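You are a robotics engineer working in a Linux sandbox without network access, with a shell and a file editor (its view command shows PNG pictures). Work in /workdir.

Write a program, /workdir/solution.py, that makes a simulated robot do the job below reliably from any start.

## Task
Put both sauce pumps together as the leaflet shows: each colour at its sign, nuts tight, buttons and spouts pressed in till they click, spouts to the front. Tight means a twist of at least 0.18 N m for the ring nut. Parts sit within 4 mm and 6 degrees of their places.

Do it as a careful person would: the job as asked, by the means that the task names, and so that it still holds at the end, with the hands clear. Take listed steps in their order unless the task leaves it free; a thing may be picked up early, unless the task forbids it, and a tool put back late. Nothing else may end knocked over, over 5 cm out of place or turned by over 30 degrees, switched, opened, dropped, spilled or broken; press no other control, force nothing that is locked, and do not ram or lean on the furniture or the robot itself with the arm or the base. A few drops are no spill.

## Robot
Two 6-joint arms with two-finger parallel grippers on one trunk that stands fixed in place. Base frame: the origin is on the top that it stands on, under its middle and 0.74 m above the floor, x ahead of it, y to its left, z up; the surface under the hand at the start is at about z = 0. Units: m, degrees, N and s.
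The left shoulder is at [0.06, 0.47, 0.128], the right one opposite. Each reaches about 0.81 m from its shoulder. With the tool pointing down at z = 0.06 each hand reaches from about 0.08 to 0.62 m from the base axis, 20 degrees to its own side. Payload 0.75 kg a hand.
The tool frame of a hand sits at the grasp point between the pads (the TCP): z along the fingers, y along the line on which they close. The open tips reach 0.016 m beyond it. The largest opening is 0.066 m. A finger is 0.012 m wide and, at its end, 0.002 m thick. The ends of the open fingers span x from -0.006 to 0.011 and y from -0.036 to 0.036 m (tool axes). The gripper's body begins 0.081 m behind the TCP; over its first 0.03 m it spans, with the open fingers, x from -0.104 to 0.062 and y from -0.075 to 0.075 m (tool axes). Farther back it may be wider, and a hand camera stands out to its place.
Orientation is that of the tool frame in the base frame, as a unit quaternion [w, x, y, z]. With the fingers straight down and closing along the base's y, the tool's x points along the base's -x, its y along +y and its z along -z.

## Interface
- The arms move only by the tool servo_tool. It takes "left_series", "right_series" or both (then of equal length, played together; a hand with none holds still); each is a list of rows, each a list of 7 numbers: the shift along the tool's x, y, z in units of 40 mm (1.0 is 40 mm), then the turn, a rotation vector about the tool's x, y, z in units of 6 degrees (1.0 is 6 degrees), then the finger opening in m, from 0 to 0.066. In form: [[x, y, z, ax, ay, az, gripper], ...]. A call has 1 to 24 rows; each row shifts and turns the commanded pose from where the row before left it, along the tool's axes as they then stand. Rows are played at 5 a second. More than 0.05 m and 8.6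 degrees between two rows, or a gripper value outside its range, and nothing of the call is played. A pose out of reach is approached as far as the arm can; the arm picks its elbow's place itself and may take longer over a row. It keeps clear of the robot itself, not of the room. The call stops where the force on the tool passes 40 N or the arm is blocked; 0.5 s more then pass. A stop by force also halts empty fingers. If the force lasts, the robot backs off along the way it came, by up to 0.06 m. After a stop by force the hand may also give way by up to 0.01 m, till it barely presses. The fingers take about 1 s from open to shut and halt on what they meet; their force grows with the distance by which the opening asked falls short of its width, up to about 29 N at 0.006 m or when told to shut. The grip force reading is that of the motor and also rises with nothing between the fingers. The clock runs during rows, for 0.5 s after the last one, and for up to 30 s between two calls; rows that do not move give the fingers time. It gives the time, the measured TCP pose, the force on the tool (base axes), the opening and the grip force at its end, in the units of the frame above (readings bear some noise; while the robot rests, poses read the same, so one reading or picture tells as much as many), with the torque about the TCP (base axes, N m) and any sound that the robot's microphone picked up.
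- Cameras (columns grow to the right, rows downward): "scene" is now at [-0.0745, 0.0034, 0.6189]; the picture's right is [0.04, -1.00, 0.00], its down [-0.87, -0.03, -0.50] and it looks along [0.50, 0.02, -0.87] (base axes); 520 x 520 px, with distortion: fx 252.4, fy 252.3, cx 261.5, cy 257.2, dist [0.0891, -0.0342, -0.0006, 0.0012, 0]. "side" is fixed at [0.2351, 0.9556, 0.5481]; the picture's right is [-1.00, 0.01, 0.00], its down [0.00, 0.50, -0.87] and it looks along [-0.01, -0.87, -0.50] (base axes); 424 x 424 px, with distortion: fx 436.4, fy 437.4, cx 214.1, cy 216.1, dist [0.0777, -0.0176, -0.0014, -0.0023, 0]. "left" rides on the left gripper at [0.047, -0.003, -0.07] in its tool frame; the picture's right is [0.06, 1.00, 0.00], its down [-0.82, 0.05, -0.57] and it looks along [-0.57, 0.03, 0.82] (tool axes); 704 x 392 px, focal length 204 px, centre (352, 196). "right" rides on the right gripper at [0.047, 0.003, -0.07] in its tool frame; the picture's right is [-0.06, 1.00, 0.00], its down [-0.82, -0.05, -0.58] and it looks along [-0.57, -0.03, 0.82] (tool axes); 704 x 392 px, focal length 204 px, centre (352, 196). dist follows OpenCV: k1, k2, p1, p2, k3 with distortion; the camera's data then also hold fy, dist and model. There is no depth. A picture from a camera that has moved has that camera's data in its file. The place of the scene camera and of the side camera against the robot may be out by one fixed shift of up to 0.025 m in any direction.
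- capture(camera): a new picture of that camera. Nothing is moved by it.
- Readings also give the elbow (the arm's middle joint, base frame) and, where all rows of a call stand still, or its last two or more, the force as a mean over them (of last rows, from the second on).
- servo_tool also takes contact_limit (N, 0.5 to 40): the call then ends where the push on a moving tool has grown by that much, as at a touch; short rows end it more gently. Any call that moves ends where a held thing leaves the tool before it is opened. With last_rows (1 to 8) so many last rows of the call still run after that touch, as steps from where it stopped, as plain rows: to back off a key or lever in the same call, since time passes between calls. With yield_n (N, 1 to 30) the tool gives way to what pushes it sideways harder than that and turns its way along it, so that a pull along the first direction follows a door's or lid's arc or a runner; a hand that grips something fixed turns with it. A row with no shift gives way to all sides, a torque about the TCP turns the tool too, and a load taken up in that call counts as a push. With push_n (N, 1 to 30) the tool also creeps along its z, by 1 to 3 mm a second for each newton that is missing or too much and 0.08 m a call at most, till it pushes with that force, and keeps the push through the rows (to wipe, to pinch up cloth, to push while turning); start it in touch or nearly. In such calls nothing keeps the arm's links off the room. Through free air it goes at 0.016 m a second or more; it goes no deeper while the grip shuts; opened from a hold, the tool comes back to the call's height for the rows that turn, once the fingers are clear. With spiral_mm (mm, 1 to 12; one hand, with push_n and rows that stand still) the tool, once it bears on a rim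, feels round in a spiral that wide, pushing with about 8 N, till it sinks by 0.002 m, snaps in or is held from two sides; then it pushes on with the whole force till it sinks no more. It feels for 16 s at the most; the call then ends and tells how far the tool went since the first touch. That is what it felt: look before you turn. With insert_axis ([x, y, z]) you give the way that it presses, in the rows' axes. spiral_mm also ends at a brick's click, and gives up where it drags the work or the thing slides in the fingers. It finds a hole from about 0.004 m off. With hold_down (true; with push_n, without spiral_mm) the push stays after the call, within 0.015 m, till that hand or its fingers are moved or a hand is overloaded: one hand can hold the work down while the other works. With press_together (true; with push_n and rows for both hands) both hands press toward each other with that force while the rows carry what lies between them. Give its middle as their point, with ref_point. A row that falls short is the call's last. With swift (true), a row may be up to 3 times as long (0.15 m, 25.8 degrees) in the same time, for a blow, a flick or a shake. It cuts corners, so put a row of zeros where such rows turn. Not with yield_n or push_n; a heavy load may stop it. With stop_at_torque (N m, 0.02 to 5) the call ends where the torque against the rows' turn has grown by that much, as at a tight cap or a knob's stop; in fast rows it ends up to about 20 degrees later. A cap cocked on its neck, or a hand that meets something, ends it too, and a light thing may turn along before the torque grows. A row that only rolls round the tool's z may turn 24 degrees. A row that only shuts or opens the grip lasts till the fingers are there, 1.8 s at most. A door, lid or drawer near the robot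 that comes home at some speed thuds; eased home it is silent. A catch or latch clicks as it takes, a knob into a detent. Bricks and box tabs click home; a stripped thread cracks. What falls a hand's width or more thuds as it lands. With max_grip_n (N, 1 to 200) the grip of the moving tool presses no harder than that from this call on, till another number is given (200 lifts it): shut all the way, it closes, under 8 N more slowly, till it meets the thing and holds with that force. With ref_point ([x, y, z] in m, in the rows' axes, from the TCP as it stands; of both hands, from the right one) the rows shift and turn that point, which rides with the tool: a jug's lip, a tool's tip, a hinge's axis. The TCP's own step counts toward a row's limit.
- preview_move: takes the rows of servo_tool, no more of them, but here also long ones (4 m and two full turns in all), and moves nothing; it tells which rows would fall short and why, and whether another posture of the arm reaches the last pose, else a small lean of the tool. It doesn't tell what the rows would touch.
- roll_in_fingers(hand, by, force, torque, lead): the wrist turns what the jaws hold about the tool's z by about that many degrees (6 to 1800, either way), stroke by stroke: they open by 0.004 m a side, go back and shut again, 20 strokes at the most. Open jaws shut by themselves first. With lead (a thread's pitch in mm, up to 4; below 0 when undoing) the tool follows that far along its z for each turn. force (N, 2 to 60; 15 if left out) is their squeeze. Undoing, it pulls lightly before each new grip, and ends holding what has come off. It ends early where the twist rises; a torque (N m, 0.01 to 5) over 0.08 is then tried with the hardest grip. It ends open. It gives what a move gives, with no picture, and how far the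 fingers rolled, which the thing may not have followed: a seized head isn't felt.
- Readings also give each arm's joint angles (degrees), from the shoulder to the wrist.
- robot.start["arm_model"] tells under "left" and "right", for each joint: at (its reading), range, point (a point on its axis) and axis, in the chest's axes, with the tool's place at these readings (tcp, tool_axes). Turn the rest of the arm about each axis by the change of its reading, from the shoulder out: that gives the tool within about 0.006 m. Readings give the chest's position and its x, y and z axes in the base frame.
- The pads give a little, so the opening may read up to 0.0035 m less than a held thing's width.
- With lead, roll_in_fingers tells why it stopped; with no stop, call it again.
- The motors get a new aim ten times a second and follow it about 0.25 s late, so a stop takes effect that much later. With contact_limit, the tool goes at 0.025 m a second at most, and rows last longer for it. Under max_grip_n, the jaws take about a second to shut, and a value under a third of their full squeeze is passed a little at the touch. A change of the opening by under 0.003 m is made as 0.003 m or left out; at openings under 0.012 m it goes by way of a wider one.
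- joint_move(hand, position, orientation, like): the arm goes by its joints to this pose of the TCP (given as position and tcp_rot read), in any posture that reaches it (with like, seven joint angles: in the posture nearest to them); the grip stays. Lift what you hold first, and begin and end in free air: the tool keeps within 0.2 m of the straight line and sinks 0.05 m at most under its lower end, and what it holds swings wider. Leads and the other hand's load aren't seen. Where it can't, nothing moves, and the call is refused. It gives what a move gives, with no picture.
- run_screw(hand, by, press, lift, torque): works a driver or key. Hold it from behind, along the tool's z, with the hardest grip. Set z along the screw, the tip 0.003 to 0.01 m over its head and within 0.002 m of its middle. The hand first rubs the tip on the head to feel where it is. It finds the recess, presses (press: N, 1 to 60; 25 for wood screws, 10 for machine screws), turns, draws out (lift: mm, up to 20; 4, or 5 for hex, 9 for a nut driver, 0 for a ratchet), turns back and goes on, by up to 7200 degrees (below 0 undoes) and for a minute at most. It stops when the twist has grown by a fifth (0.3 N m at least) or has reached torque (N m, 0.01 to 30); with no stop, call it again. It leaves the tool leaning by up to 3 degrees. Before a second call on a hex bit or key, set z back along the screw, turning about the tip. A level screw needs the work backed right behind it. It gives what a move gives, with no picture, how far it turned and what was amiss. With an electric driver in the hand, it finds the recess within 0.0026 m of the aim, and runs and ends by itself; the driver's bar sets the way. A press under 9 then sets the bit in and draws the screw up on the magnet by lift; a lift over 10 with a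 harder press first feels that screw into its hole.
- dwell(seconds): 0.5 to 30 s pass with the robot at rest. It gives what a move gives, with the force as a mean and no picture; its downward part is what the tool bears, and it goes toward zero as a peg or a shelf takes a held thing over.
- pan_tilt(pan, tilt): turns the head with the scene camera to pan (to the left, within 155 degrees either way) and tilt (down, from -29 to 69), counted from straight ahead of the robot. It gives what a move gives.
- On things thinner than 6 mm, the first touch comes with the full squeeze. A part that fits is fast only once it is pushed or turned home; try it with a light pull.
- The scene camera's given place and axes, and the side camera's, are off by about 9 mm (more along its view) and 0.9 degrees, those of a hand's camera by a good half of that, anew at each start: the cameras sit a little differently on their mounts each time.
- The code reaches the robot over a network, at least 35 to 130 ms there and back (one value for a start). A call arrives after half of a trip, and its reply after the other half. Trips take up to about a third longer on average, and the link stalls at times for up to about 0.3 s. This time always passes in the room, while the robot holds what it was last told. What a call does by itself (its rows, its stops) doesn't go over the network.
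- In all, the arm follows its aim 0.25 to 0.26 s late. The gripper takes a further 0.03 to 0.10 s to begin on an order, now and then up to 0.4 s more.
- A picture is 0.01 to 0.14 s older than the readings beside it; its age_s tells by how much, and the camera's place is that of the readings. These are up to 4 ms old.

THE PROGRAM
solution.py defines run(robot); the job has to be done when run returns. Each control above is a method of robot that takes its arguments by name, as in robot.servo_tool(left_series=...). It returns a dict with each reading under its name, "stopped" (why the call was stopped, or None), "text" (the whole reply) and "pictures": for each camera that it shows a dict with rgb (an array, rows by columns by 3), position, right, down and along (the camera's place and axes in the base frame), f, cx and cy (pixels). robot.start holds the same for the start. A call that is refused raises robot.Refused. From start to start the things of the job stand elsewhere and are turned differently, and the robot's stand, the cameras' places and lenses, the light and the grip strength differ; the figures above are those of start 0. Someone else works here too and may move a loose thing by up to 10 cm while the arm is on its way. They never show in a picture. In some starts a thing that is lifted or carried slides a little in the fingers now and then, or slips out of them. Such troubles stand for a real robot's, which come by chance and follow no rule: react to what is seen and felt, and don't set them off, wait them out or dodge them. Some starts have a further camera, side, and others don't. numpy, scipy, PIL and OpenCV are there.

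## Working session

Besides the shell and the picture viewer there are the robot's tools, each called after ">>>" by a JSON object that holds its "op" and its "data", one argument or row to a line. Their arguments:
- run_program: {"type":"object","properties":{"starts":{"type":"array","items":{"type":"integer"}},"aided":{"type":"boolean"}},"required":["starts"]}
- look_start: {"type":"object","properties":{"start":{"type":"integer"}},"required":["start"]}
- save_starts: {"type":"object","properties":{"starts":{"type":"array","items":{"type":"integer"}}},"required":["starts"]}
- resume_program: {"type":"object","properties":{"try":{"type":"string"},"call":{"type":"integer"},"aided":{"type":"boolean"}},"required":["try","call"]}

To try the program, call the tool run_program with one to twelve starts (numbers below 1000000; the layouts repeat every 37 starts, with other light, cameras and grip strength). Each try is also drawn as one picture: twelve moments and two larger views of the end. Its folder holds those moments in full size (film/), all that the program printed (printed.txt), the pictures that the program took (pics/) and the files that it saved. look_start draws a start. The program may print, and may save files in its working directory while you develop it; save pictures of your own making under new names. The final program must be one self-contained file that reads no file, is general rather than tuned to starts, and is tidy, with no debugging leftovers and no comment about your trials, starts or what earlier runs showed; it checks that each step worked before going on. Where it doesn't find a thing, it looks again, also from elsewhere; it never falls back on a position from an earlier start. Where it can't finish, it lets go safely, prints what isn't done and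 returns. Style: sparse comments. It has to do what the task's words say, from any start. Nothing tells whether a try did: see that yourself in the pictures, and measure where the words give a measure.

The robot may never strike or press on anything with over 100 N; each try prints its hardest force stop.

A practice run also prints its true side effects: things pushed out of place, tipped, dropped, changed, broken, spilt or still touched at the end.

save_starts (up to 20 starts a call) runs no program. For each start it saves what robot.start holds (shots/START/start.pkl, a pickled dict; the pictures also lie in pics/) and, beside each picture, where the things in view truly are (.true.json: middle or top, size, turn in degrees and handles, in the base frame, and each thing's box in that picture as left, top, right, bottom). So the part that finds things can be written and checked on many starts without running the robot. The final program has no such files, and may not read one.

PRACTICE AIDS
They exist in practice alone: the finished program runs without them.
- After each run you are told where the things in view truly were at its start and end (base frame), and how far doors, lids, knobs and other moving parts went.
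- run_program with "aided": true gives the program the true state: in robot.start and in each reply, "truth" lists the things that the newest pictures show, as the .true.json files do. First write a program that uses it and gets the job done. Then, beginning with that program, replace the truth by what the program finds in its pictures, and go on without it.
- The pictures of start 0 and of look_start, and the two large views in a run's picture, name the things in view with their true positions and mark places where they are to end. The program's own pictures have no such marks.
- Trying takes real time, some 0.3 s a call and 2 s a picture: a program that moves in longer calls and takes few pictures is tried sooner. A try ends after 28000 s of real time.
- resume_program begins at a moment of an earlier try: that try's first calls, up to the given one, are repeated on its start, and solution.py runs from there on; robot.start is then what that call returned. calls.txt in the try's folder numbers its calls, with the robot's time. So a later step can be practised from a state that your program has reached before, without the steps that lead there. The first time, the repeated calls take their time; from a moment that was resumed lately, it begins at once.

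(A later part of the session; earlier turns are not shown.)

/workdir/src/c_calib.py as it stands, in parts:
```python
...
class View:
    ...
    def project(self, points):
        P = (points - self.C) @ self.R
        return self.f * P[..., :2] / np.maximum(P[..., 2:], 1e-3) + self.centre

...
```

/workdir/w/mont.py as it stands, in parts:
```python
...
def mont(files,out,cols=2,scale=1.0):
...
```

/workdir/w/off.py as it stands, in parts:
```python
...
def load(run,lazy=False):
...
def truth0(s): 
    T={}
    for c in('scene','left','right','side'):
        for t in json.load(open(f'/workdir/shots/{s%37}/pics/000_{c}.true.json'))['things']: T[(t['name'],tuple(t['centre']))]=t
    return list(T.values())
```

```bash
cd /workdir; cat src/a_base.py src/c_calib.py src/d_arm.py
```

```text
"""Puts two sauce pumps together with a two-armed robot."""
import itertools

import cv2
import numpy as np
from scipy import ndimage, sparse
from scipy.optimize import least_squares
from scipy.spatial.transform import Rotation

SIDE = {'left': 1, 'right': -1}
UP = np.array([0.0, 0.0, 1.0])
OPEN = 0.066
rad, deg, norm = np.radians, np.degrees, np.linalg.norm


class Trouble(Exception):
    """A step did not work; it may be tried again."""


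# ---------------------------------------------------------------- geometry

def unit(v):
    v = np.asarray(v, float)
    return v / np.maximum(norm(v, axis=-1, keepdims=True), 1e-12)


def rx(a):
    c, s = np.cos(a), np.sin(a)
    return np.array([[1, 0, 0], [0, c, -s], [0, s, c]])


def ry(a):
    c, s = np.cos(a), np.sin(a)
    return np.array([[c, 0, s], [0, 1, 0], [-s, 0, c]])


def rz(a):
    c, s = np.cos(a), np.sin(a)
    return np.array([[c, -s, 0], [s, c, 0], [0, 0, 1]])


def turn(v):
    return Rotation.from_rotvec(v).as_matrix()


def turn_of(R):
    return Rotation.from_matrix(R).as_rotvec()


def swing(a, b):
    """The shortest rotation that takes direction a to direction b."""
    n = np.cross(a, b)
    return turn(unit(n) * np.arctan2(norm(n), np.dot(a, b)))


def between(a, b):
    return deg(np.arctan2(norm(np.cross(a, b)), np.dot(a, b)))


def wrap(a):
    return (a + np.pi) % (2 * np.pi) - np.pi


def hand_down(yaw, pitch=0.0, lean=0.0):
    """Tool axes: fingers down, pitched toward the heading yaw, leaned sideways (degrees)."""
    return rz(rad(yaw)) @ ry(-rad(pitch)) @ np.diag([-1.0, 1.0, -1.0]) @ rx(rad(lean))


# ---------------------------------------------------------------- kinematics

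UPPER_ARM = np.array([0.0595, 0.0, 0.3])
FOREARM, HAND = 0.3, 0.1998
JOINT_LOW = rad([-172, -101, 20, -172, -102, -172])
JOINT_HIGH = rad([172, 67, 170, 172, 123, 172])


def shoulder(side):
    return np.array([0.06, 0.47 * side, 0.128])


def forward(side, q):
    """TCP, tool axes, elbow and wrist."""
    R = rz(-side * q[0]) @ ry(q[1])
    elbow = shoulder(side) + R @ UPPER_ARM
    R = R @ ry(q[2])
    wrist = elbow + FOREARM * R[:, 2]
    R = R @ rz(-side * q[3]) @ ry(q[4]) @ rz(-side * q[5])
    return wrist + HAND * R[:, 2], R, elbow, wrist


def inverse(side, p, R):
    """Joint angles with the elbow up, or None out of reach."""
    w = p - HAND * R[:, 2] - shoulder(side)
    a, b, d = norm(UPPER_ARM), FOREARM, norm(w)
    if not 0.05 < d < a + b:
        return None
    bend = np.arctan2(UPPER_ARM[0], UPPER_ARM[2])
    heading = np.arctan2(w[1], w[0])
    q1 = np.arctan2(np.hypot(w[0], w[1]), w[2]) - np.arccos((a * a + d * d - b * b) / (2 * a * d)) - bend
    q2 = np.pi - np.arccos((a * a + b * b - d * d) / (2 * a * b)) + bend
    M = (rz(heading) @ ry(q1 + q2)).T @ R
    return np.array([-side * heading, q1, q2, -side * np.arctan2(M[1, 2], M[0, 2]),
                     np.arccos(np.clip(M[2, 2], -1, 1)), -side * np.arctan2(M[2, 1], -M[2, 0])])


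# ---------------------------------------------------------------- pictures and calibration

class View:
    """A hand camera's picture with the place from which it was taken."""

    def __init__(self, picture, side, q, opening):
        self.rgb = np.ascontiguousarray(picture['rgb'], np.uint8)
        self.side, self.q, self.opening = side, q, opening
        self.f = float(picture['f'])
        self.centre = np.array([picture['cx'] - 0.5, picture['cy'] - 0.5])
        self.size = np.array(self.rgb.shape[1::-1])
        u, _, w = np.linalg.svd(np.array([picture['right'], picture['down'], picture['along']], float).T)
        self.told = np.array(picture['position'], float), u @ w
        self.C, self.R = self.told

    def placed(self, errors):
        """The camera's true place, given the joints' zero errors and the mount's shift and turn."""
        p0, R0 = forward(self.side, self.q)[:2]
        p1, R1 = forward(self.side, self.q + errors[:6])[:2]
        D = R1 @ R0.T
        return p1 + D @ (self.told[0] - p0) + R1 @ errors[6:9], D @ self.told[1] @ turn(errors[9:12])

    def project(self, points):
        P = (points - self.C) @ self.R
        return self.f * P[..., :2] / np.maximum(P[..., 2:], 1e-3) + self.centre

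    def rays(self, uv):
        uv = (np.asarray(uv, float) - self.centre) / self.f
        return unit(np.concatenate([uv, np.ones_like(uv[..., :1])], -1)) @ self.R.T


def match_features(views):
    """Pixel pairs that show the same spot: view numbers a, b and the pixels in each."""
    sift = cv2.SIFT_create(1500, contrastThreshold=0.012)
    found = []
    for v in views:
        keys, d = sift.detectAndCompute(cv2.cvtColor(v.rgb, cv2.COLOR_RGB2GRAY), v.free_mask(8))
        d = np.zeros((0, 128), np.float32) if d is None else d
        found.append((np.array([k.pt for k in keys]).reshape(-1, 2) - 0.25,
                      np.sqrt(d / (d.sum(1, keepdims=True) + 1e-6))))
    pairs = []
    for a, b in itertools.combinations(range(len(views)), 2):
        (ua, da), (ub, db) = found[a], found[b]
        if min(len(ua), len(ub)) < 10:
            continue
        alike = da @ db.T
        own, best = np.arange(len(ua)), alike.argmax(1)
        first, mutual = alike[own, best], alike.argmax(0)[best] == own
        alike[own, best] = 0
        keep = mutual & (1 - first < 0.75 ** 2 * (1 - alike.max(1)))
        if keep.sum() >= 6:
            pairs.append(np.c_[np.tile([a, b], (keep.sum(), 1)), ua[keep], ub[best[keep]]])
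    if not pairs:
        raise Trouble('the pictures have nothing in common')
    pairs = np.vstack(pairs)
    return pairs[:, 0].astype(int), pairs[:, 1].astype(int), pairs[:, 2:4], pairs[:, 4:]


ERROR_SPREAD = np.r_[rad([1, 1, 1, 3, 3, 3]), [0.004] * 3, rad([0.4] * 3)]
READING_NOISE = np.r_[[0.0003] * 3, rad([0.05] * 3)]


def calibrate(views, pairs):
    """Fits both arms' errors so that the rays of matched pixels meet.

    Places the views and returns the errors by side and the points that were seen."""
    ia, ib, ua, ub = pairs
    n, f = len(views), views[0].f
    la, lb = (unit(np.c_[(u - views[0].centre) / f, np.ones(len(u))]) for u in (ua, ub))
    errors, noise = np.zeros((2, 12)), np.zeros((n, 6))
    prior = 1 / np.r_[np.tile(ERROR_SPREAD, 2), np.tile(READING_NOISE, n)] ** 2
    columns = np.c_[ia[:, None] * 6 + np.arange(6), ib[:, None] * 6 + np.arange(6)]
    crowd = np.bincount(ia * n + ib)[ia * n + ib]
    for scale in np.r_[np.geomspace(25, 0.6, 14), [0.5] * 6]:
        chain = np.c_[np.zeros((6 * n, 24)), np.eye(6 * n)]
        for i, v in enumerate(views):
            k = int(v.side < 0)
            C, R = v.placed(errors[k])
            for j, step in enumerate(1e-5 * np.eye(12)):
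                C1, R1 = v.placed(errors[k] + step)
                chain[6 * i:6 * i + 6, 12 * k + j] = np.r_[C1 - C, turn_of(R1 @ R.T)] / 1e-5
            v.C, v.R = C + noise[i, :3], turn(noise[i, 3:]) @ R
        Cs, Rs = np.array([v.C for v in views]), np.array([v.R for v in views])
        a, b = np.einsum('nij,nj->ni', Rs[ia], la), np.einsum('nij,nj->ni', Rs[ib], lb)
        t, ab = Cs[ib] - Cs[ia], np.cross(a, b)
        bt, ta = np.cross(b, t), np.cross(t, a)
        spread = np.sqrt((bt ** 2).sum(1) * la[:, 2] ** 2 + (ta ** 2).sum(1) * lb[:, 2] ** 2) / f + 1e-9
        miss = (t * ab).sum(1) / spread
        sine2 = (ab ** 2).sum(1) + 1e-9
        far_a, far_b = -(bt * ab).sum(1) / sine2, (ta * ab).sum(1) / sine2
        valid = (far_a > 0.06) & (far_b > 0.06) & (norm(t, axis=1) > 0.03)
        weight = valid / (1 + (miss / scale) ** 2) ** 2 / max(scale, 0.5) ** 2 / (1 + crowd / 100)
        by_t = ab - t * ((t * ab).sum(1) / np.maximum((t * t).sum(1), 1e-9))[:, None]
        J = np.c_[-by_t, np.cross(a, bt), by_t, np.cross(b, ta)] / spread[:, None]
        J = sparse.csr_matrix((J.ravel(), columns.ravel(), np.arange(len(J) + 1) * 12), (len(J), 6 * n))
        H = chain.T @ (J.T @ sparse.diags(weight) @ J).toarray() @ chain + np.diag(prior)
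        x = np.r_[errors.ravel(), noise.ravel()]
        x = x - np.linalg.solve(H, chain.T @ (J.T @ (weight * miss)) + prior * x)
        errors, noise = x[:24].reshape(2, 12), x[24:].reshape(n, 6)
    good = valid & (np.abs(miss) < 0.7) & (sine2 > 0.03)
    points = (Cs[ia] + a * far_a[:, None] + Cs[ib] + b * far_b[:, None])[good] / 2
    return {1: errors[0], -1: errors[1]}, points


# ---------------------------------------------------------------- arms

FRICTION_LAG = rad([0.15, 0.95, 0.55, 0.2, 0.3, 0.2])


class Arm:
    """One arm, moved in true coordinates; the joints' sag and friction are allowed for."""

    def __init__(self, rig, name):
        self.rig, self.name, self.side = rig, name, SIDE[name]
        self.errors = np.zeros(12)
        self.trim = np.zeros((2, 6))
        self.opening = OPEN
        self.aim = None

    def reading(self, key):
        return np.array(self.rig.reply[f'{self.name}_{key}'], float)

    def told_pose(self):
        return self.reading('position'), Rotation.from_quat(np.roll(self.reading('tcp_rot'), -1)).as_matrix()

    def told_joints(self):
        """The joint readings, sharpened by the finer reading of the TCP."""
        q = rad(self.reading('joint angles')[[0, 1, 3, 4, 5, 6]])
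        (p, R), (p0, R0) = self.told_pose(), forward(self.side, q)[:2]
        J = self.jacobian(q)
        A = np.vstack([J[:3] * 8, J[3:], np.eye(6)])
        return q + np.linalg.lstsq(A, np.r_[(p - p0) * 8, turn_of(R @ R0.T), np.zeros(6)], rcond=None)[0]

    def jacobian(self, q):
        p0, R0 = forward(self.side, q)[:2]
        moved = [forward(self.side, q + d)[:2] for d in 1e-6 * np.eye(6)]
        return np.array([np.r_[p - p0, turn_of(R @ R0.T)] for p, R in moved]).T / 1e-6

    @property
    def q(self):
        return self.told_joints() + self.errors[:6]

    @property
    def pose(self):
        return forward(self.side, self.q)[:2]

    @property
    def width(self):
        return float(self.reading('grip_width'))

    def sag(self, q):
        upper, fore, hand = np.sin([q[1] + 0.196, q[1] + q[2], q[1] + q[2] + q[4]])
        return rad([0, 1.05 * upper + 0.76 * fore + 0.3 * hand, 0.42 * fore + 0.3 * hand, 0, 0, 0])

    def command(self, q, way):
        """What the motors have to be told to bring the joints to q, moving the given ways."""
        trim = self.trim.mean(0) + way * (self.trim[1] - self.trim[0]) / 2
        return q - self.errors[:6] - self.sag(q) + way * FRICTION_LAG + trim

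    def anchor(self):
        """Makes the commanded pose known. For free air only."""
        q = self.command(self.q, 0)
        self.aim = forward(self.side, q)[:2]
        self.rig.call('joint_move', hand=self.name, position=self.aim[0].tolist(),
                      orientation=np.roll(Rotation.from_matrix(self.aim[1]).as_quat(), 1).tolist(),
                      like=np.insert(deg(q), 2, 0).tolist())

    def rows(self, commands):
        rows = []
        for q in commands:
            (p0, R0), (p1, R1) = self.aim, forward(self.side, q)[:2]
            w = turn_of(R0.T @ R1)
            n = int(max(norm(p1 - p0) / 0.048, norm(w) / rad(8.4))) + 1
            for k in range(n):
                shift = (R0 @ turn(w * k / n)).T @ (p1 - p0) / n
                rows.append([*(shift / 0.04).tolist(), *(deg(w) / n / 6).tolist(), float(self.opening)])
            self.aim = p1, R1
        return rows

    def play(self, commands, **options):
        rows = self.rows(commands)
        for i in range(0, len(rows), 24):
            stopped = self.rig.call('servo_tool', **{self.name + '_series': rows[i:i + 24]}, **options)['stopped']
            if stopped:
                self.aim = self.told_pose()
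                return stopped
        return None

    def follow(self, path, **options):
        """Moves through joint positions, one a row, and comes to rest with the joints unloaded."""
        path = np.array(path)
        steps = np.diff(np.vstack([self.q, path]), axis=0)
        way, ways = np.zeros(6), []
        for step in steps:
            way = np.where(np.abs(step) > rad(0.03), np.sign(step), way)
            ways.append(way)
        commands = [self.command(q, w) for q, w in zip(path, ways)]
        stopped = self.play(commands + [commands[-1]] * 2 + [self.command(path[-1], 0)], **options)
        if stopped:
            return stopped
        miss = np.clip(path[-1] - self.q, -rad(0.6), rad(0.6))
        for k, sign in enumerate((-1, 1)):
            self.trim[k] += miss * np.where(way == sign, 0.7, 0.3) * (np.abs(steps[-4:].sum(0)) > rad(0.3))
        self.trim = np.clip(self.trim, -rad(1.2), rad(1.2))
        return None

    def sweep(self, q, speed=0.04):
        """A straight path through joint space, easing in and out."""
        q0 = self.q
        ends = [forward(self.side, q0 + (q - q0) * s)[:2] for s in np.linspace(0, 1, 6)]
        rows = sum(max(norm(b[0] - a[0]) / speed, norm(turn_of(a[1].T @ b[1])) / (speed * 3.3))
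                   for a, b in zip(ends, ends[1:]))
        return [q0 + (q - q0) * s for s in eased(rows)]

    def line(self, p, R, speed=0.01):
        p0, R0 = self.pose
        w = turn_of(R @ R0.T)
        path = [inverse(self.side, p0 + (p - p0) * s, turn(w * s) @ R0)
                for s in eased(max(norm(p - p0) / speed, norm(w) / (speed * 4)))]
        if any(q is None for q in path):
            raise Trouble('out of reach')
        return path

    def look(self):
        picture = self.rig.call('capture', camera=self.name)['pictures'][self.name]
        view = View(picture, self.side, self.told_joints(), self.width)
        view.C, view.R = view.placed(self.errors)
        return view


def eased(rows):
    """Shares of a way for about so many rows, with shorter ones at both ends."""
    steps = np.r_[0.5, np.ones(int(np.ceil(max(rows - 1.3, 0)))), 0.5, 0.3] if rows > 1 else np.ones(1)
    return np.cumsum(steps) / steps.sum()


class Rig:
    def __init__(self, robot):
        self.robot, self.reply = robot, robot.start
        self.arms = [Arm(self, name) for name in SIDE]
        self.sounds = ''

    def call(self, tool, **arguments):
        reply = getattr(self.robot, tool)(**arguments)
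        if 'clock' in reply:
            self.reply = reply
        return reply


# x, y, z of the TCP, then yaw, pitch and lean of the left hand; the right one mirrors them.
SURVEY = [(0.30, 0.20, 0.30, -10, 15, 0), (0.37, 0.12, 0.25, -50, 10, 12), (0.25, 0.07, 0.25, -25, 10, -12),
          (0.13, 0.13, 0.25, -85, -5, 0), (0.12, 0.22, 0.22, -10, 5, 20), (0.25, 0.19, 0.21, -70, 38, 15),
          (0.30, 0.25, 0.26, -115, 0, -10), (0.28, 0.30, 0.21, -50, -15, 0), (0.39, 0.27, 0.23, 15, -5, -18),
          (0.33, 0.33, 0.22, -25, 35, -20), (0.41, 0.42, 0.24, -20, 0, 15), (0.38, 0.53, 0.24, 35, 0, 0),
          (0.32, 0.36, 0.27, 75, -5, 10), (0.19, 0.34, 0.23, 25, 0, -10), (0.27, 0.47, 0.25, 0, -12, 0)]
REST = rad([0, -30, 110, 0, 100, 0])


def survey_joints(side):
    return [inverse(side, np.array([x, side * y, z]), hand_down(side * yaw, pitch, side * lean))
            for x, y, z, yaw, pitch, lean in SURVEY]
```

```bash
cd /workdir; cat w/dev.py w/build.sh w/off.py w/e_geo.py w/mont.py w/tab.py
```

```text
# ---- development harness
import pickle as _pk, time as _tm, traceback as _tb
np.set_printoptions(precision=2,suppress=True,linewidth=200)
DEV={'calls':[],'views':[],'notes':[]}
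_logf=open('dbg.txt','w')
def dbg(*a):
    print(f"[{len(DEV['calls'])}]",*a,file=_logf,flush=True)
_call0=Rig.call
def _call(self,tool,**k):
    r=_call0(self,tool,**k)
    DEV['calls'].append((tool,k,{a:b for a,b in r.items() if a not in('pictures','text')}))
    if r.get('stopped'): dbg('  STOP',tool,r['stopped'][:150])
    ex={a:b for a,b in r.items() if a not in self.robot.start and a not in('taken',) and 'joints allow' not in a}
    if ex: dbg('  EXTRA',ex)
    return r
Rig.call=_call
_look0=Arm.look
def _look(self,*a,**k):
    v=_look0(self,*a,**k);v.n=len(DEV['views']);v.call=len(DEV['calls']);v.truth=DEV['calls'][-1][2].get('truth');DEV['views'].append(v)
    return v
Arm.look=_look
def dev_save():
    DEV['views']=[{a:b for a,b in v.__dict__.items() if a in('side','q','opening','f','centre','size','told','C','R','n','call','truth','tag','hand')} for v in DEV['views']]
    _pk.dump(DEV,open('log.pkl','wb'))
#!/bin/bash
# build.sh exp.py -> dev solution
cd /workdir; cat src/*.py w/dev.py $1 > solution.py
cat >> solution.py <<'X'
def run(robot):
    try: main(robot)
    except Exception:
        dbg(_tb.format_exc());print(_tb.format_exc()[-1200:])
    finally: dev_save()
X
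python3 -m py_compile solution.py
# offline helpers: exec(open('w/off.py').read())
import glob,os,pickle,time,json,sys
for _f in sorted(glob.glob('/workdir/src/*.py')): exec(compile(open(_f).read(),_f,'exec'))
np.set_printoptions(precision=2,suppress=True,linewidth=200)
sys.path.insert(0,'/workdir/w')
from mont import mont
def load(run,lazy=False):
    if not os.path.isdir(run): run=sorted(glob.glob('/workdir/runs/'+run))[-1]
    D=pickle.load(open(run+'/log.pkl','rb'))
    files=[f for f in glob.glob(run+'/pics/*.png') if not os.path.basename(f).startswith('000_') and ('left' in f[-10:] or 'right' in f[-10:])]
    files.sort(key=lambda f:int(os.path.basename(f).split('_')[0]))
    files=files[len(files)-len(D['views']):]
    V=[]
    for f,d in zip(files,D['views']):
        v=View.__new__(View);v.__dict__.update(d);v.file=f
        if not lazy: v.rgb=cv2.imread(f)[:,:,::-1].copy()
        V.append(v)
    D['run']=run
    return D,V
def draw(v,pts,s=1,im=None,col=(0,255,0),line=False):
    if im is None: im=cv2.resize(v.rgb[:,:,::-1],None,fx=s,fy=s,interpolation=cv2.INTER_CUBIC)
    uv=(v.project(np.asarray(pts).reshape(-1,3))+0.5)*s-0.5
    for u in uv:
        if abs(u).max()<1e4: cv2.circle(im,(int(u[0]*8),int(u[1]*8)),6,col,-1,cv2.LINE_AA,3)
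    return im
def truth0(s): 
    T={}
    for c in('scene','left','right','side'):
        for t in json.load(open(f'/workdir/shots/{s%37}/pics/000_{c}.true.json'))['things']: T[(t['name'],tuple(t['centre']))]=t
    return list(T.values())
_m=np.full((392,704),255,np.uint8)
cv2.fillPoly(_m,[np.array([[0,195],[280,135],[310,180],[225,392],[0,392]]),np.array([[704,195],[425,135],[395,180],[480,392],[704,392]])],0)
View.free_mask=lambda s,k:_m
def go(a,p,R,speed=0.04):
    q=inverse(a.side,np.array(p,float),R)
    if q is None or (q<JOINT_LOW).any() or (q>JOINT_HIGH).any(): dbg('unreach',p);return False
    a.follow(a.sweep(q,speed));dbg(a.name,(a.pose[0]-p)*1000,deg(a.q-q),deg(a.trim).ravel());return True
def main(robot):
    rig=Rig(robot);L,Rr=rig.arms
    for a in rig.arms: a.anchor();a.follow(a.sweep(REST))
    views=[]
    for a in rig.arms:
        for q in survey_joints(a.side):
            a.follow(a.sweep(q));dbg(a.name,deg(a.q-q),deg(a.trim).ravel());views.append(a.look())
        a.follow(a.sweep(REST))
    E,X=calibrate(views,match_features(views));DEV['E']=E;DEV['X']=X
    for a in rig.arms: a.errors=E[a.side];dbg(deg(a.errors[:6]),a.errors[6:9]*1000,deg(a.errors[9:]))
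    T={(t['name'],1 if t['centre'][1]>0 else -1):t for t in robot.start['truth']}
    st=[t for t in robot.start['truth'] if t['name']=='sauce stand'][0]
    c=np.array(st['centre']);ax=rz(rad(st['yaw']))[:,0]
    def orbit(a,t,name,specs):
        for yaw,pitch,d,zmin in specs:
            head=deg(np.arctan2(*(t-shoulder(a.side))[1::-1]))
            R=hand_down(head+yaw,pitch)
            p=t-R@unit([-0.12,0,1])*d-R@[0.047,0,-0.07]
            p[2]=max(p[2],zmin)
            if go(a,p,R): a.look().tag=name
    for a in rig.arms:
        go(a,[0.25,a.side*0.2,0.25],hand_down(-60*a.side))
        for k in (-1,1):
            orbit(a,np.r_[c[:2]+ax[:2]*0.06*k,0.135],'stand',[(0,0,0.125,0.17),(40,15,0.125,0.17),(-40,15,0.125,.17),(0,35,0.125,.17)])
        go(a,[0.25,a.side*0.2,0.25],hand_down(-60*a.side))
        for (n,s),t in T.items():
            if s==a.side and 'tray' not in n and 'stand' not in n:
                orbit(a,np.array(t['centre']),n,[(0,0,0.15,0.125),(50,10,0.15,0.125),(-50,15,0.15,0.125),(0,35,0.19,0.125)])
        a.follow(a.sweep(REST))
    if go(Rr,[0.22,-0.10,0.30],hand_down(68,88)):
        for yaw in range(-170,121,29):
            go(L,[0.29,0.08,0.25],hand_down(yaw));v=Rr.look();v.tag='grip';v.hand=L.pose
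        go(Rr,[0.22,-0.10,0.41],hand_down(68,88))
        for yaw in range(120,-171,-29):
            go(L,[0.29,0.08,0.25],hand_down(yaw));v=Rr.look();v.tag='grip';v.hand=L.pose
    for a in rig.arms:
        a.follow(a.sweep(REST))
    for a in rig.arms:
        go(a,[0.33,a.side*0.2,0.36],hand_down(0,50))
        for w in (0.066,0.05,0.035,0.02,0.008,0.066):
            a.opening=w;a.play([a.command(a.q,0)]*5);a.look().tag='finger'
        a.follow(a.sweep(REST))
import sys,cv2,numpy as np,os
def mont(files,out,cols=2,scale=1.0):
    ims=[]
    for f in files:
        im=cv2.imread(f) if isinstance(f,str) else f
        im=cv2.resize(im,None,fx=scale,fy=scale,interpolation=cv2.INTER_CUBIC if scale>1 else cv2.INTER_AREA)
        if isinstance(f,str): cv2.putText(im,os.path.basename(f)[:-4],(5,im.shape[0]-8),0,0.6,(0,255,0),2)
        ims.append(im)
    H=max(i.shape[0] for i in ims);W=max(i.shape[1] for i in ims)
    ims=[np.pad(i,((0,H-i.shape[0]),(0,W-i.shape[1]),(0,0))) for i in ims]
    while len(ims)%cols: ims.append(ims[0]*0)
    cv2.imwrite(out,np.vstack([np.hstack(ims[r:r+cols]) for r in range(0,len(ims),cols)]))
if __name__=='__main__':
    mont(sys.argv[4:],sys.argv[1],int(sys.argv[2]),float(sys.argv[3]))
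import json,collections
T=collections.defaultdict(list)
for s in range(37):
    th=json.load(open(f'shots/{s}/pics/000_scene.true.json'))['things']
    for t in th:
        side='' if t['name']=='sauce stand' else ('L' if t['centre'][1]>0 else 'R')
        T[t['name']+side].append((s,t))
for k,v in T.items():
    print('==',k,len(v))
    print('; '.join(f"{s}:{t['centre'][0]*1000:.0f},{t['centre'][1]*1000:.0f},{t['centre'][2]*1000:.0f}"+(f" y{t['yaw']:.0f}" if 'stand' in k or 'spout' in k or 'tray' in k or t['tilt']>5 else '')+(f" T{t['tilt']}" if t['tilt']>0 and 'ball' not in k else '') for s,t in v))
```

View /workdir/start0/pics/000_scene.png

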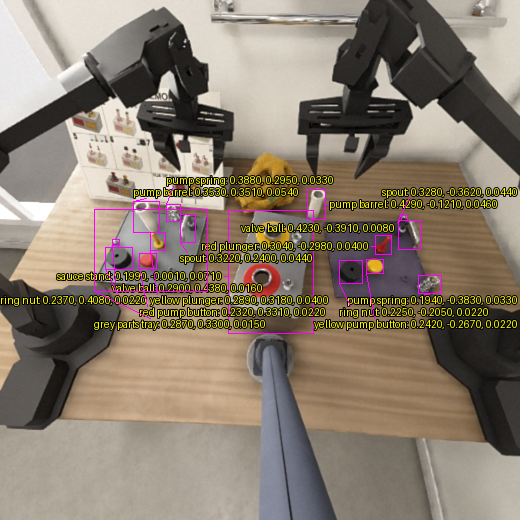

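```bash
cd /workdir; export OMP_NUM_THREADS=1; cat > w/t1.py <<'E'
exec(open('w/off.py').read())
for run in ('007_start0','007_start28'):
    D,V=load(run,lazy=True)
    print(run,[(i,getattr(v,'tag','')[:9],v.side) for i,v in enumerate(V) if i>=30])
    for i,(t,k,r) in enumerate(D['calls']):
        if r.get('stopped'): print(i,r['stopped'][:100],r['right_joint angles'],r['left_joint angles'],r['right_elbow'])
E
python3 w/t1.py; python3 -c "
import json
for t in json.load(open('shots/0/pics/000_scene.true.json'))['things']: print(t)"
```

```text
007_start0 [(30, 'stand', 1), (31, 'stand', 1), (32, 'stand', 1), (33, 'stand', 1), (34, 'stand', 1), (35, 'stand', 1), (36, 'stand', 1), (37, 'pump barr', 1), (38, 'pump barr', 1), (39, 'pump barr', 1), (40, 'pump barr', 1), (41, 'valve bal', 1), (42, 'valve bal', 1), (43, 'valve bal', 1), (44, 'valve bal', 1), (45, 'pump spri', 1), (46, 'pump spri', 1), (47, 'pump spri', 1), (48, 'pump spri', 1), (49, 'yellow pl', 1), (50, 'yellow pl', 1), (51, 'yellow pl', 1), (52, 'yellow pl', 1), (53, 'ring nut', 1), (54, 'ring nut', 1), (55, 'ring nut', 1), (56, 'ring nut', 1), (57, 'red pump ', 1), (58, 'red pump ', 1), (59, 'red pump ', 1), (60, 'red pump ', 1), (61, 'spout', 1), (62, 'spout', 1), (63, 'spout', 1), (64, 'spout', 1), (65, 'stand', -1), (66, 'stand', -1), (67, 'stand', -1), (68, 'stand', -1), (69, 'stand', -1), (70, 'stand', -1), (71, 'stand', -1), (72, 'stand', -1), (73, 'red plung', -1), (74, 'red plung', -1), (75, 'red plung', -1), (76, 'red plung', -1), (77, 'pump barr', -1), (78, 'pump barr', -1), (79, 'pump barr', -1), (80, 'pump barr', -1), (81, 'valve bal', -1), (82, 'valve bal', -1), (83, 'valve bal', -1), (84, 'valve bal', -1), (85, 'pump spri', -1), (86, 'pump spri', -1), (87, 'pump spri', -1), (88, 'ring nut',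 -1), (89, 'ring nut', -1), (90, 'ring nut', -1), (91, 'ring nut', -1), (92, 'yellow pu', -1), (93, 'yellow pu', -1), (94, 'yellow pu', -1), (95, 'yellow pu', -1), (96, 'spout', -1), (97, 'spout', -1), (98, 'spout', -1), (99, 'spout', -1), (100, 'finger', 1), (101, 'finger', 1), (102, 'finger', 1), (103, 'finger', 1), (104, 'finger', 1), (105, 'finger', 1), (106, 'finger', -1), (107, 'finger', -1), (108, 'finger', -1), (109, 'finger', -1), (110, 'finger', -1), (111, 'finger', -1)]
185 stopped in row 17 (right hand): the arm was blocked (upper arm on something outside); the commanded  [44.9, -41.8, 0.0, 146.3, -13.2, 68.5, 64.0] [-0.9, -30.3, 0.0, 109.5, 4.7, 99.6, 0.0] [-0.05, -0.58, 0.391]
201 stopped in row 8 (right hand): the arm was blocked (upper arm on something outside); the commanded p [49.6, -39.4, 0.0, 149.1, -2.0, 41.7, 9.4] [-0.9, -30.3, 0.0, 109.5, 4.7, 99.6, 0.0] [-0.0341, -0.5799, 0.3979]
007_start28 [(30, 'stand', 1), (31, 'stand', 1), (32, 'stand', 1), (33, 'stand', 1), (34, 'stand', 1), (35, 'stand', 1), (36, 'stand', 1), (37, 'pump barr', 1), (38, 'pump barr', 1), (39, 'pump barr', 1), (40, 'pump barr', 1), (41, 'valve bal', 1), (42, 'valve bal', 1), (43, 'valve bal', 1), (44, 'valve bal', 1), (45, 'pump spri', 1), (46, 'pump spri', 1), (47, 'pump spri', 1), (48, 'pump spri', 1), (49, 'yellow pl', 1), (50, 'yellow pl', 1), (51, 'yellow pl', 1), (52, 'yellow pl', 1), (53, 'ring nut', 1), (54, 'ring nut', 1), (55, 'ring nut', 1), (56, 'ring nut', 1), (57, 'red pump ', 1), (58, 'red pump ', 1), (59, 'red pump ', 1), (60, 'red pump ', 1), (61, 'spout', 1), (62, 'spout', 1), (63, 'spout', 1), (64, 'spout', 1), (65, 'stand', -1), (66, 'stand', -1), (67, 'stand', -1), (68, 'stand', -1), (69, 'stand', -1), (70, 'stand', -1), (71, 'stand', -1), (72, 'stand', -1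), (73, 'red plung', -1), (74, 'red plung', -1), (75, 'red plung', -1), (76, 'red plung', -1), (77, 'pump barr', -1), (78, 'pump barr', -1), (79, 'pump barr', -1), (80, 'pump barr', -1), (81, 'valve bal', -1), (82, 'valve bal', -1), (83, 'valve bal', -1), (84, 'valve bal', -1), (85, 'pump spri', -1), (86, 'pump spri', -1), (87, 'pump spri', -1), (88, 'pump spri', -1), (89, 'ring nut', -1), (90, 'ring nut', -1), (91, 'ring nut', -1), (92, 'ring nut', -1), (93, 'yellow pu', -1), (94, 'yellow pu', -1), (95, 'yellow pu', -1), (96, 'yellow pu', -1), (97, 'spout', -1), (98, 'spout', -1), (99, 'spout', -1), (100, 'spout', -1), (101, 'finger', 1), (102, 'finger', 1), (103, 'finger', 1), (104, 'finger', 1), (105, 'finger', 1), (106, 'finger', 1), (107, 'finger', -1), (108, 'finger', -1), (109, 'finger', -1), (110, 'finger', -1), (111, 'finger', -1), (112, 'finger', -1)]
179 stopped in row 5 (right hand): the arm was blocked (upper arm on something outside); the commanded p [94.3, -44.7, 0.0, 147.7, -11.0, 58.8, 39.0] [0.5, -30.2, 0.0, 110.3, -2.6, 98.5, -1.1] [0.072, -0.6381, 0.383]
{'name': 'sauce stand', 'centre': [0.199, -0.001, 0.071], 'size': [0.254, 0.144, 0.141], 'yaw': -10.0, 'tilt': 0, 'foot_top_z': [0.0, 0.141], 'box': [228, 210, 313, 333]}
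{'name': 'pump barrel', 'centre': [0.353, 0.351, 0.054], 'size': [0.038, 0.038, 0.092], 'yaw': -167.0, 'tilt': 0, 'foot_top_z': [0.008, 0.1], 'box': [133, 201, 159, 232]}
{'name': 'valve ball', 'centre': [0.29, 0.438, 0.016], 'size': [0.016, 0.016, 0.016], 'yaw': 134.0, 'tilt': 0, 'foot_top_z': [0.008, 0.024], 'box': [112, 239, 119, 245]}
{'name': 'pump spring', 'centre': [0.388, 0.295, 0.033], 'size': [0.026, 0.026, 0.05], 'yaw': -150.0, 'tilt': 0, 'foot_top_z': [0.008, 0.058], 'box': [166, 204, 180, 221]}
{'name': 'red plunger', 'centre': [0.304, -0.298, 0.04], 'size': [0.026, 0.026, 0.064], 'yaw': 33.0, 'tilt': 0, 'foot_top_z': [0.008, 0.072], 'box': [375, 235, 391, 254]}
{'name': 'pump barrel', 'centre': [0.429, -0.121, 0.046], 'size': [0.038, 0.038, 0.092], 'yaw': 80.0, 'tilt': 0, 'foot_top_z': [0.0, 0.092], 'box': [307, 189, 325, 219]}
{'name': 'valve ball', 'centre': [0.423, -0.391, 0.008], 'size': [0.016, 0.016, 0.016], 'yaw': -89.0, 'tilt': 0, 'foot_top_z': [0.0, 0.016], 'box': [401, 215, 407, 220]}
{'name': 'pump spring', 'centre': [0.194, -0.383, 0.033], 'size': [0.026, 0.026, 0.05], 'yaw': 155.0, 'tilt': 0, 'foot_top_z': [0.008, 0.058], 'box': [418, 275, 441, 293]}
{'name': 'yellow plunger', 'centre': [0.289, 0.318, 0.04], 'size': [0.026, 0.026, 0.064], 'yaw': 16.0, 'tilt': 0, 'foot_top_z': [0.008, 0.072], 'box': [150, 232, 165, 250]}
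{'name': 'ring nut', 'centre': [0.237, 0.408, 0.022], 'size': [0.052, 0.052, 0.028], 'yaw': -93.0, 'tilt': 0, 'foot_top_z': [0.008, 0.036], 'box': [105, 247, 132, 269]}
{'name': 'red pump button', 'centre': [0.232, 0.331, 0.022], 'size': [0.038, 0.038, 0.028], 'yaw': -93.0, 'tilt': 0, 'foot_top_z': [0.008, 0.036], 'box': [139, 253, 156, 268]}
{'name': 'spout', 'centre': [0.322, 0.24, 0.044], 'size': [0.018, 0.088, 0.073], 'yaw': -93.0, 'tilt': 2, 'foot_top_z': [0.006, 0.081], 'box': [180, 214, 195, 242]}
{'name': 'ring nut', 'centre': [0.225, -0.205, 0.022], 'size': [0.052, 0.052, 0.028], 'yaw': -87.0, 'tilt': 0, 'foot_top_z': [0.008, 0.036], 'box': [339, 260, 362, 283]}
{'name': 'yellow pump button', 'centre': [0.242, -0.267, 0.022], 'size': [0.038, 0.038, 0.028], 'yaw': 76.0, 'tilt': 0, 'foot_top_z': [0.008, 0.036], 'box': [366, 259, 383, 273]}
{'name': 'spout', 'centre': [0.328, -0.362, 0.044], 'size': [0.018, 0.088, 0.073], 'yaw': -87.0, 'tilt': 1, 'foot_top_z': [0.007, 0.081], 'box': [398, 220, 420, 249]}
{'name': 'grey parts tray', 'centre': [0.287, 0.33, 0.015], 'size': [0.24, 0.24, 0.03], 'yaw': -93.0, 'tilt': 0, 'foot_top_z': [0.0, 0.03], 'box': [94, 209, 207, 291]}
```

```bash
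cd /workdir; export OMP_NUM_THREADS=1; cat > w/t1.py <<'E'
exec(open('w/off.py').read())
D,V=load('007_start0')
mont([V[i].rgb[:,:,::-1] for i in (30,33,34,36,66,68,70,72)],'w/a.png',2,1.0)
E
python3 w/t1.py
```

```text
(no output)
```

View /workdir/w/a.png

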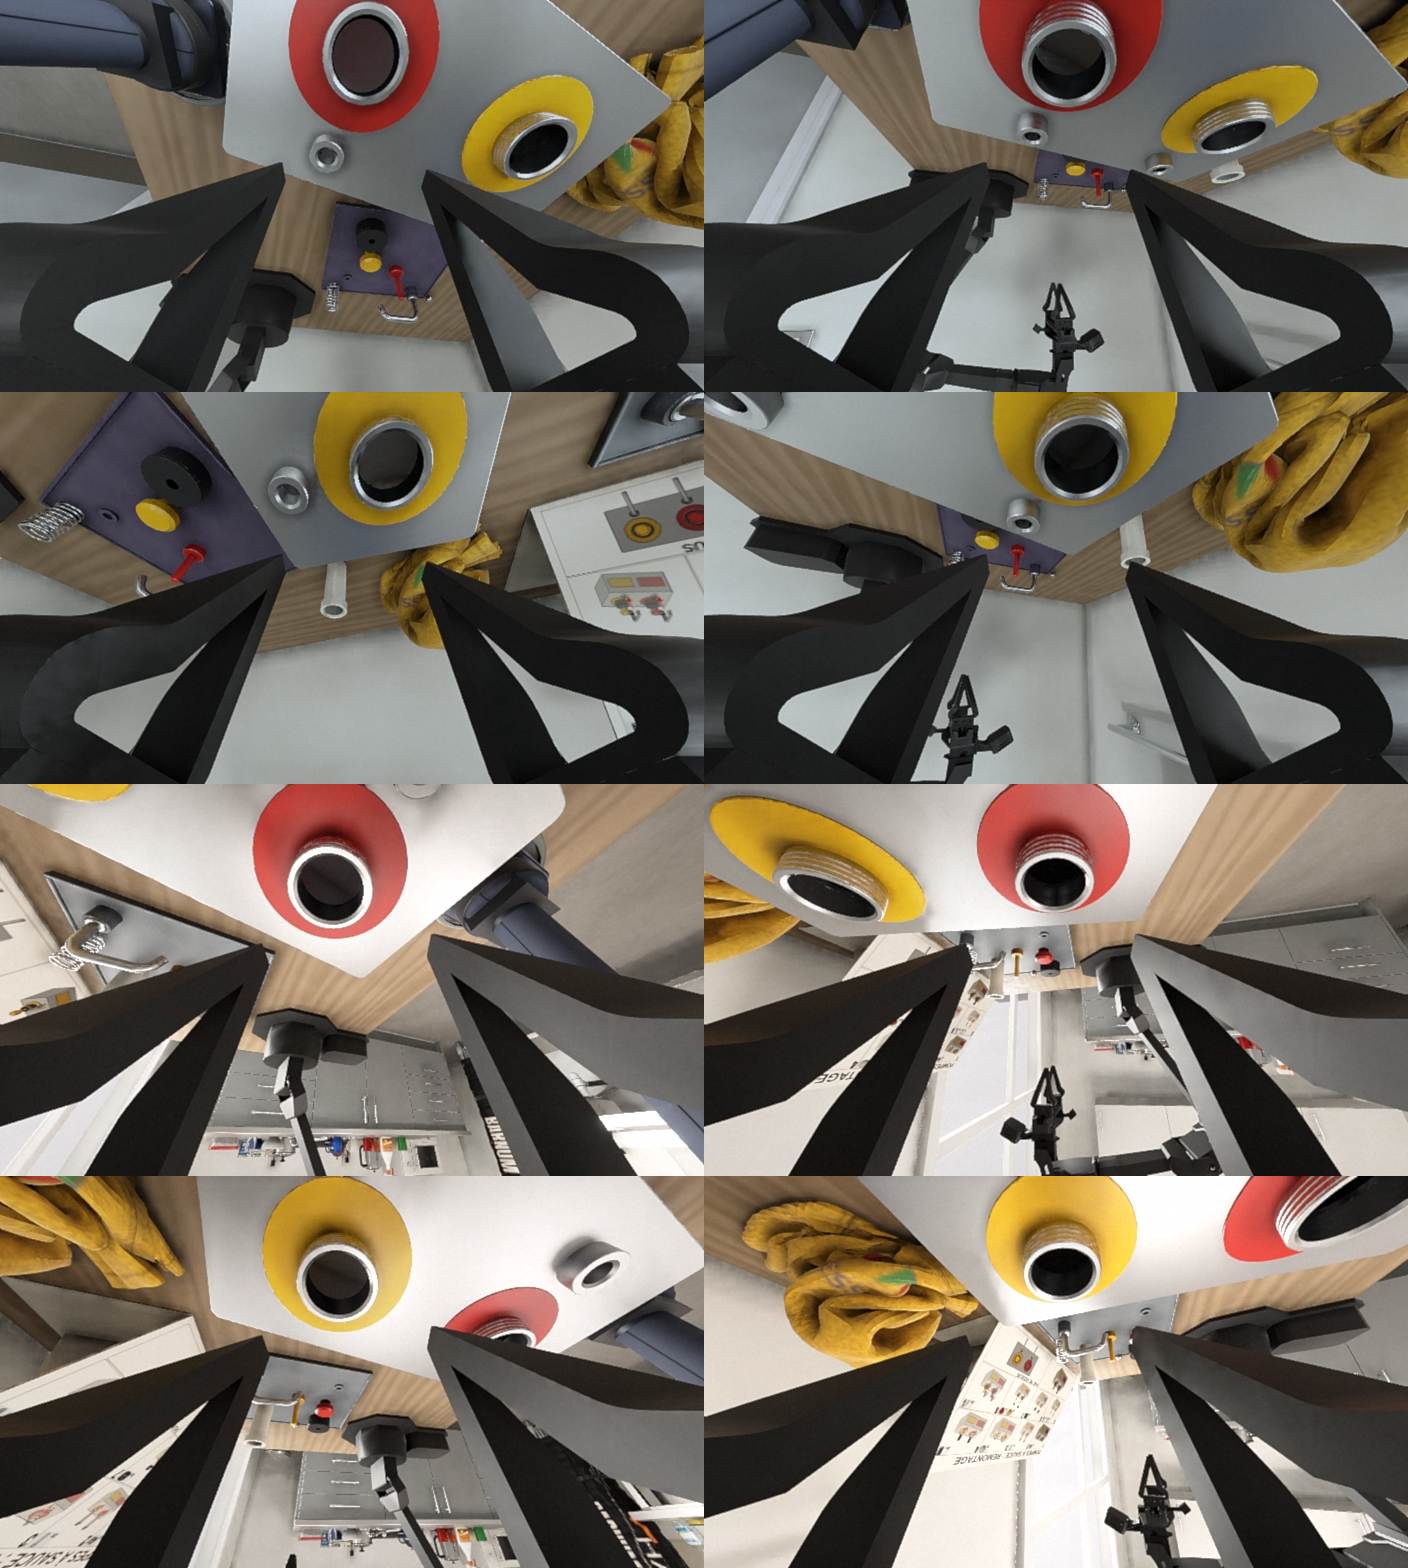

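```bash
cd /workdir; export OMP_NUM_THREADS=1; cat > w/t1.py <<'E'
exec(open('w/off.py').read())
D,V=load('007_start0')
T=truth0(0)
ims=[]
for v in V[37:65]+V[73:100]:
    t=min([t for t in T if t['name']==v.tag],key=lambda t:abs(t['centre'][1]-0.4*v.side))
    u=v.project(np.array(t['centre']))
    M=np.array([[-1.25,0,88+1.25*u[0]],[0,-1.25,110+1.25*u[1]]])
    ims.append(cv2.warpAffine(v.rgb[:,:,::-1],M,(176,220),flags=cv2.INTER_CUBIC))
mont(ims,'w/a.png',8,1.0)
E
python3 w/t1.py
```

```text
(no output)
```

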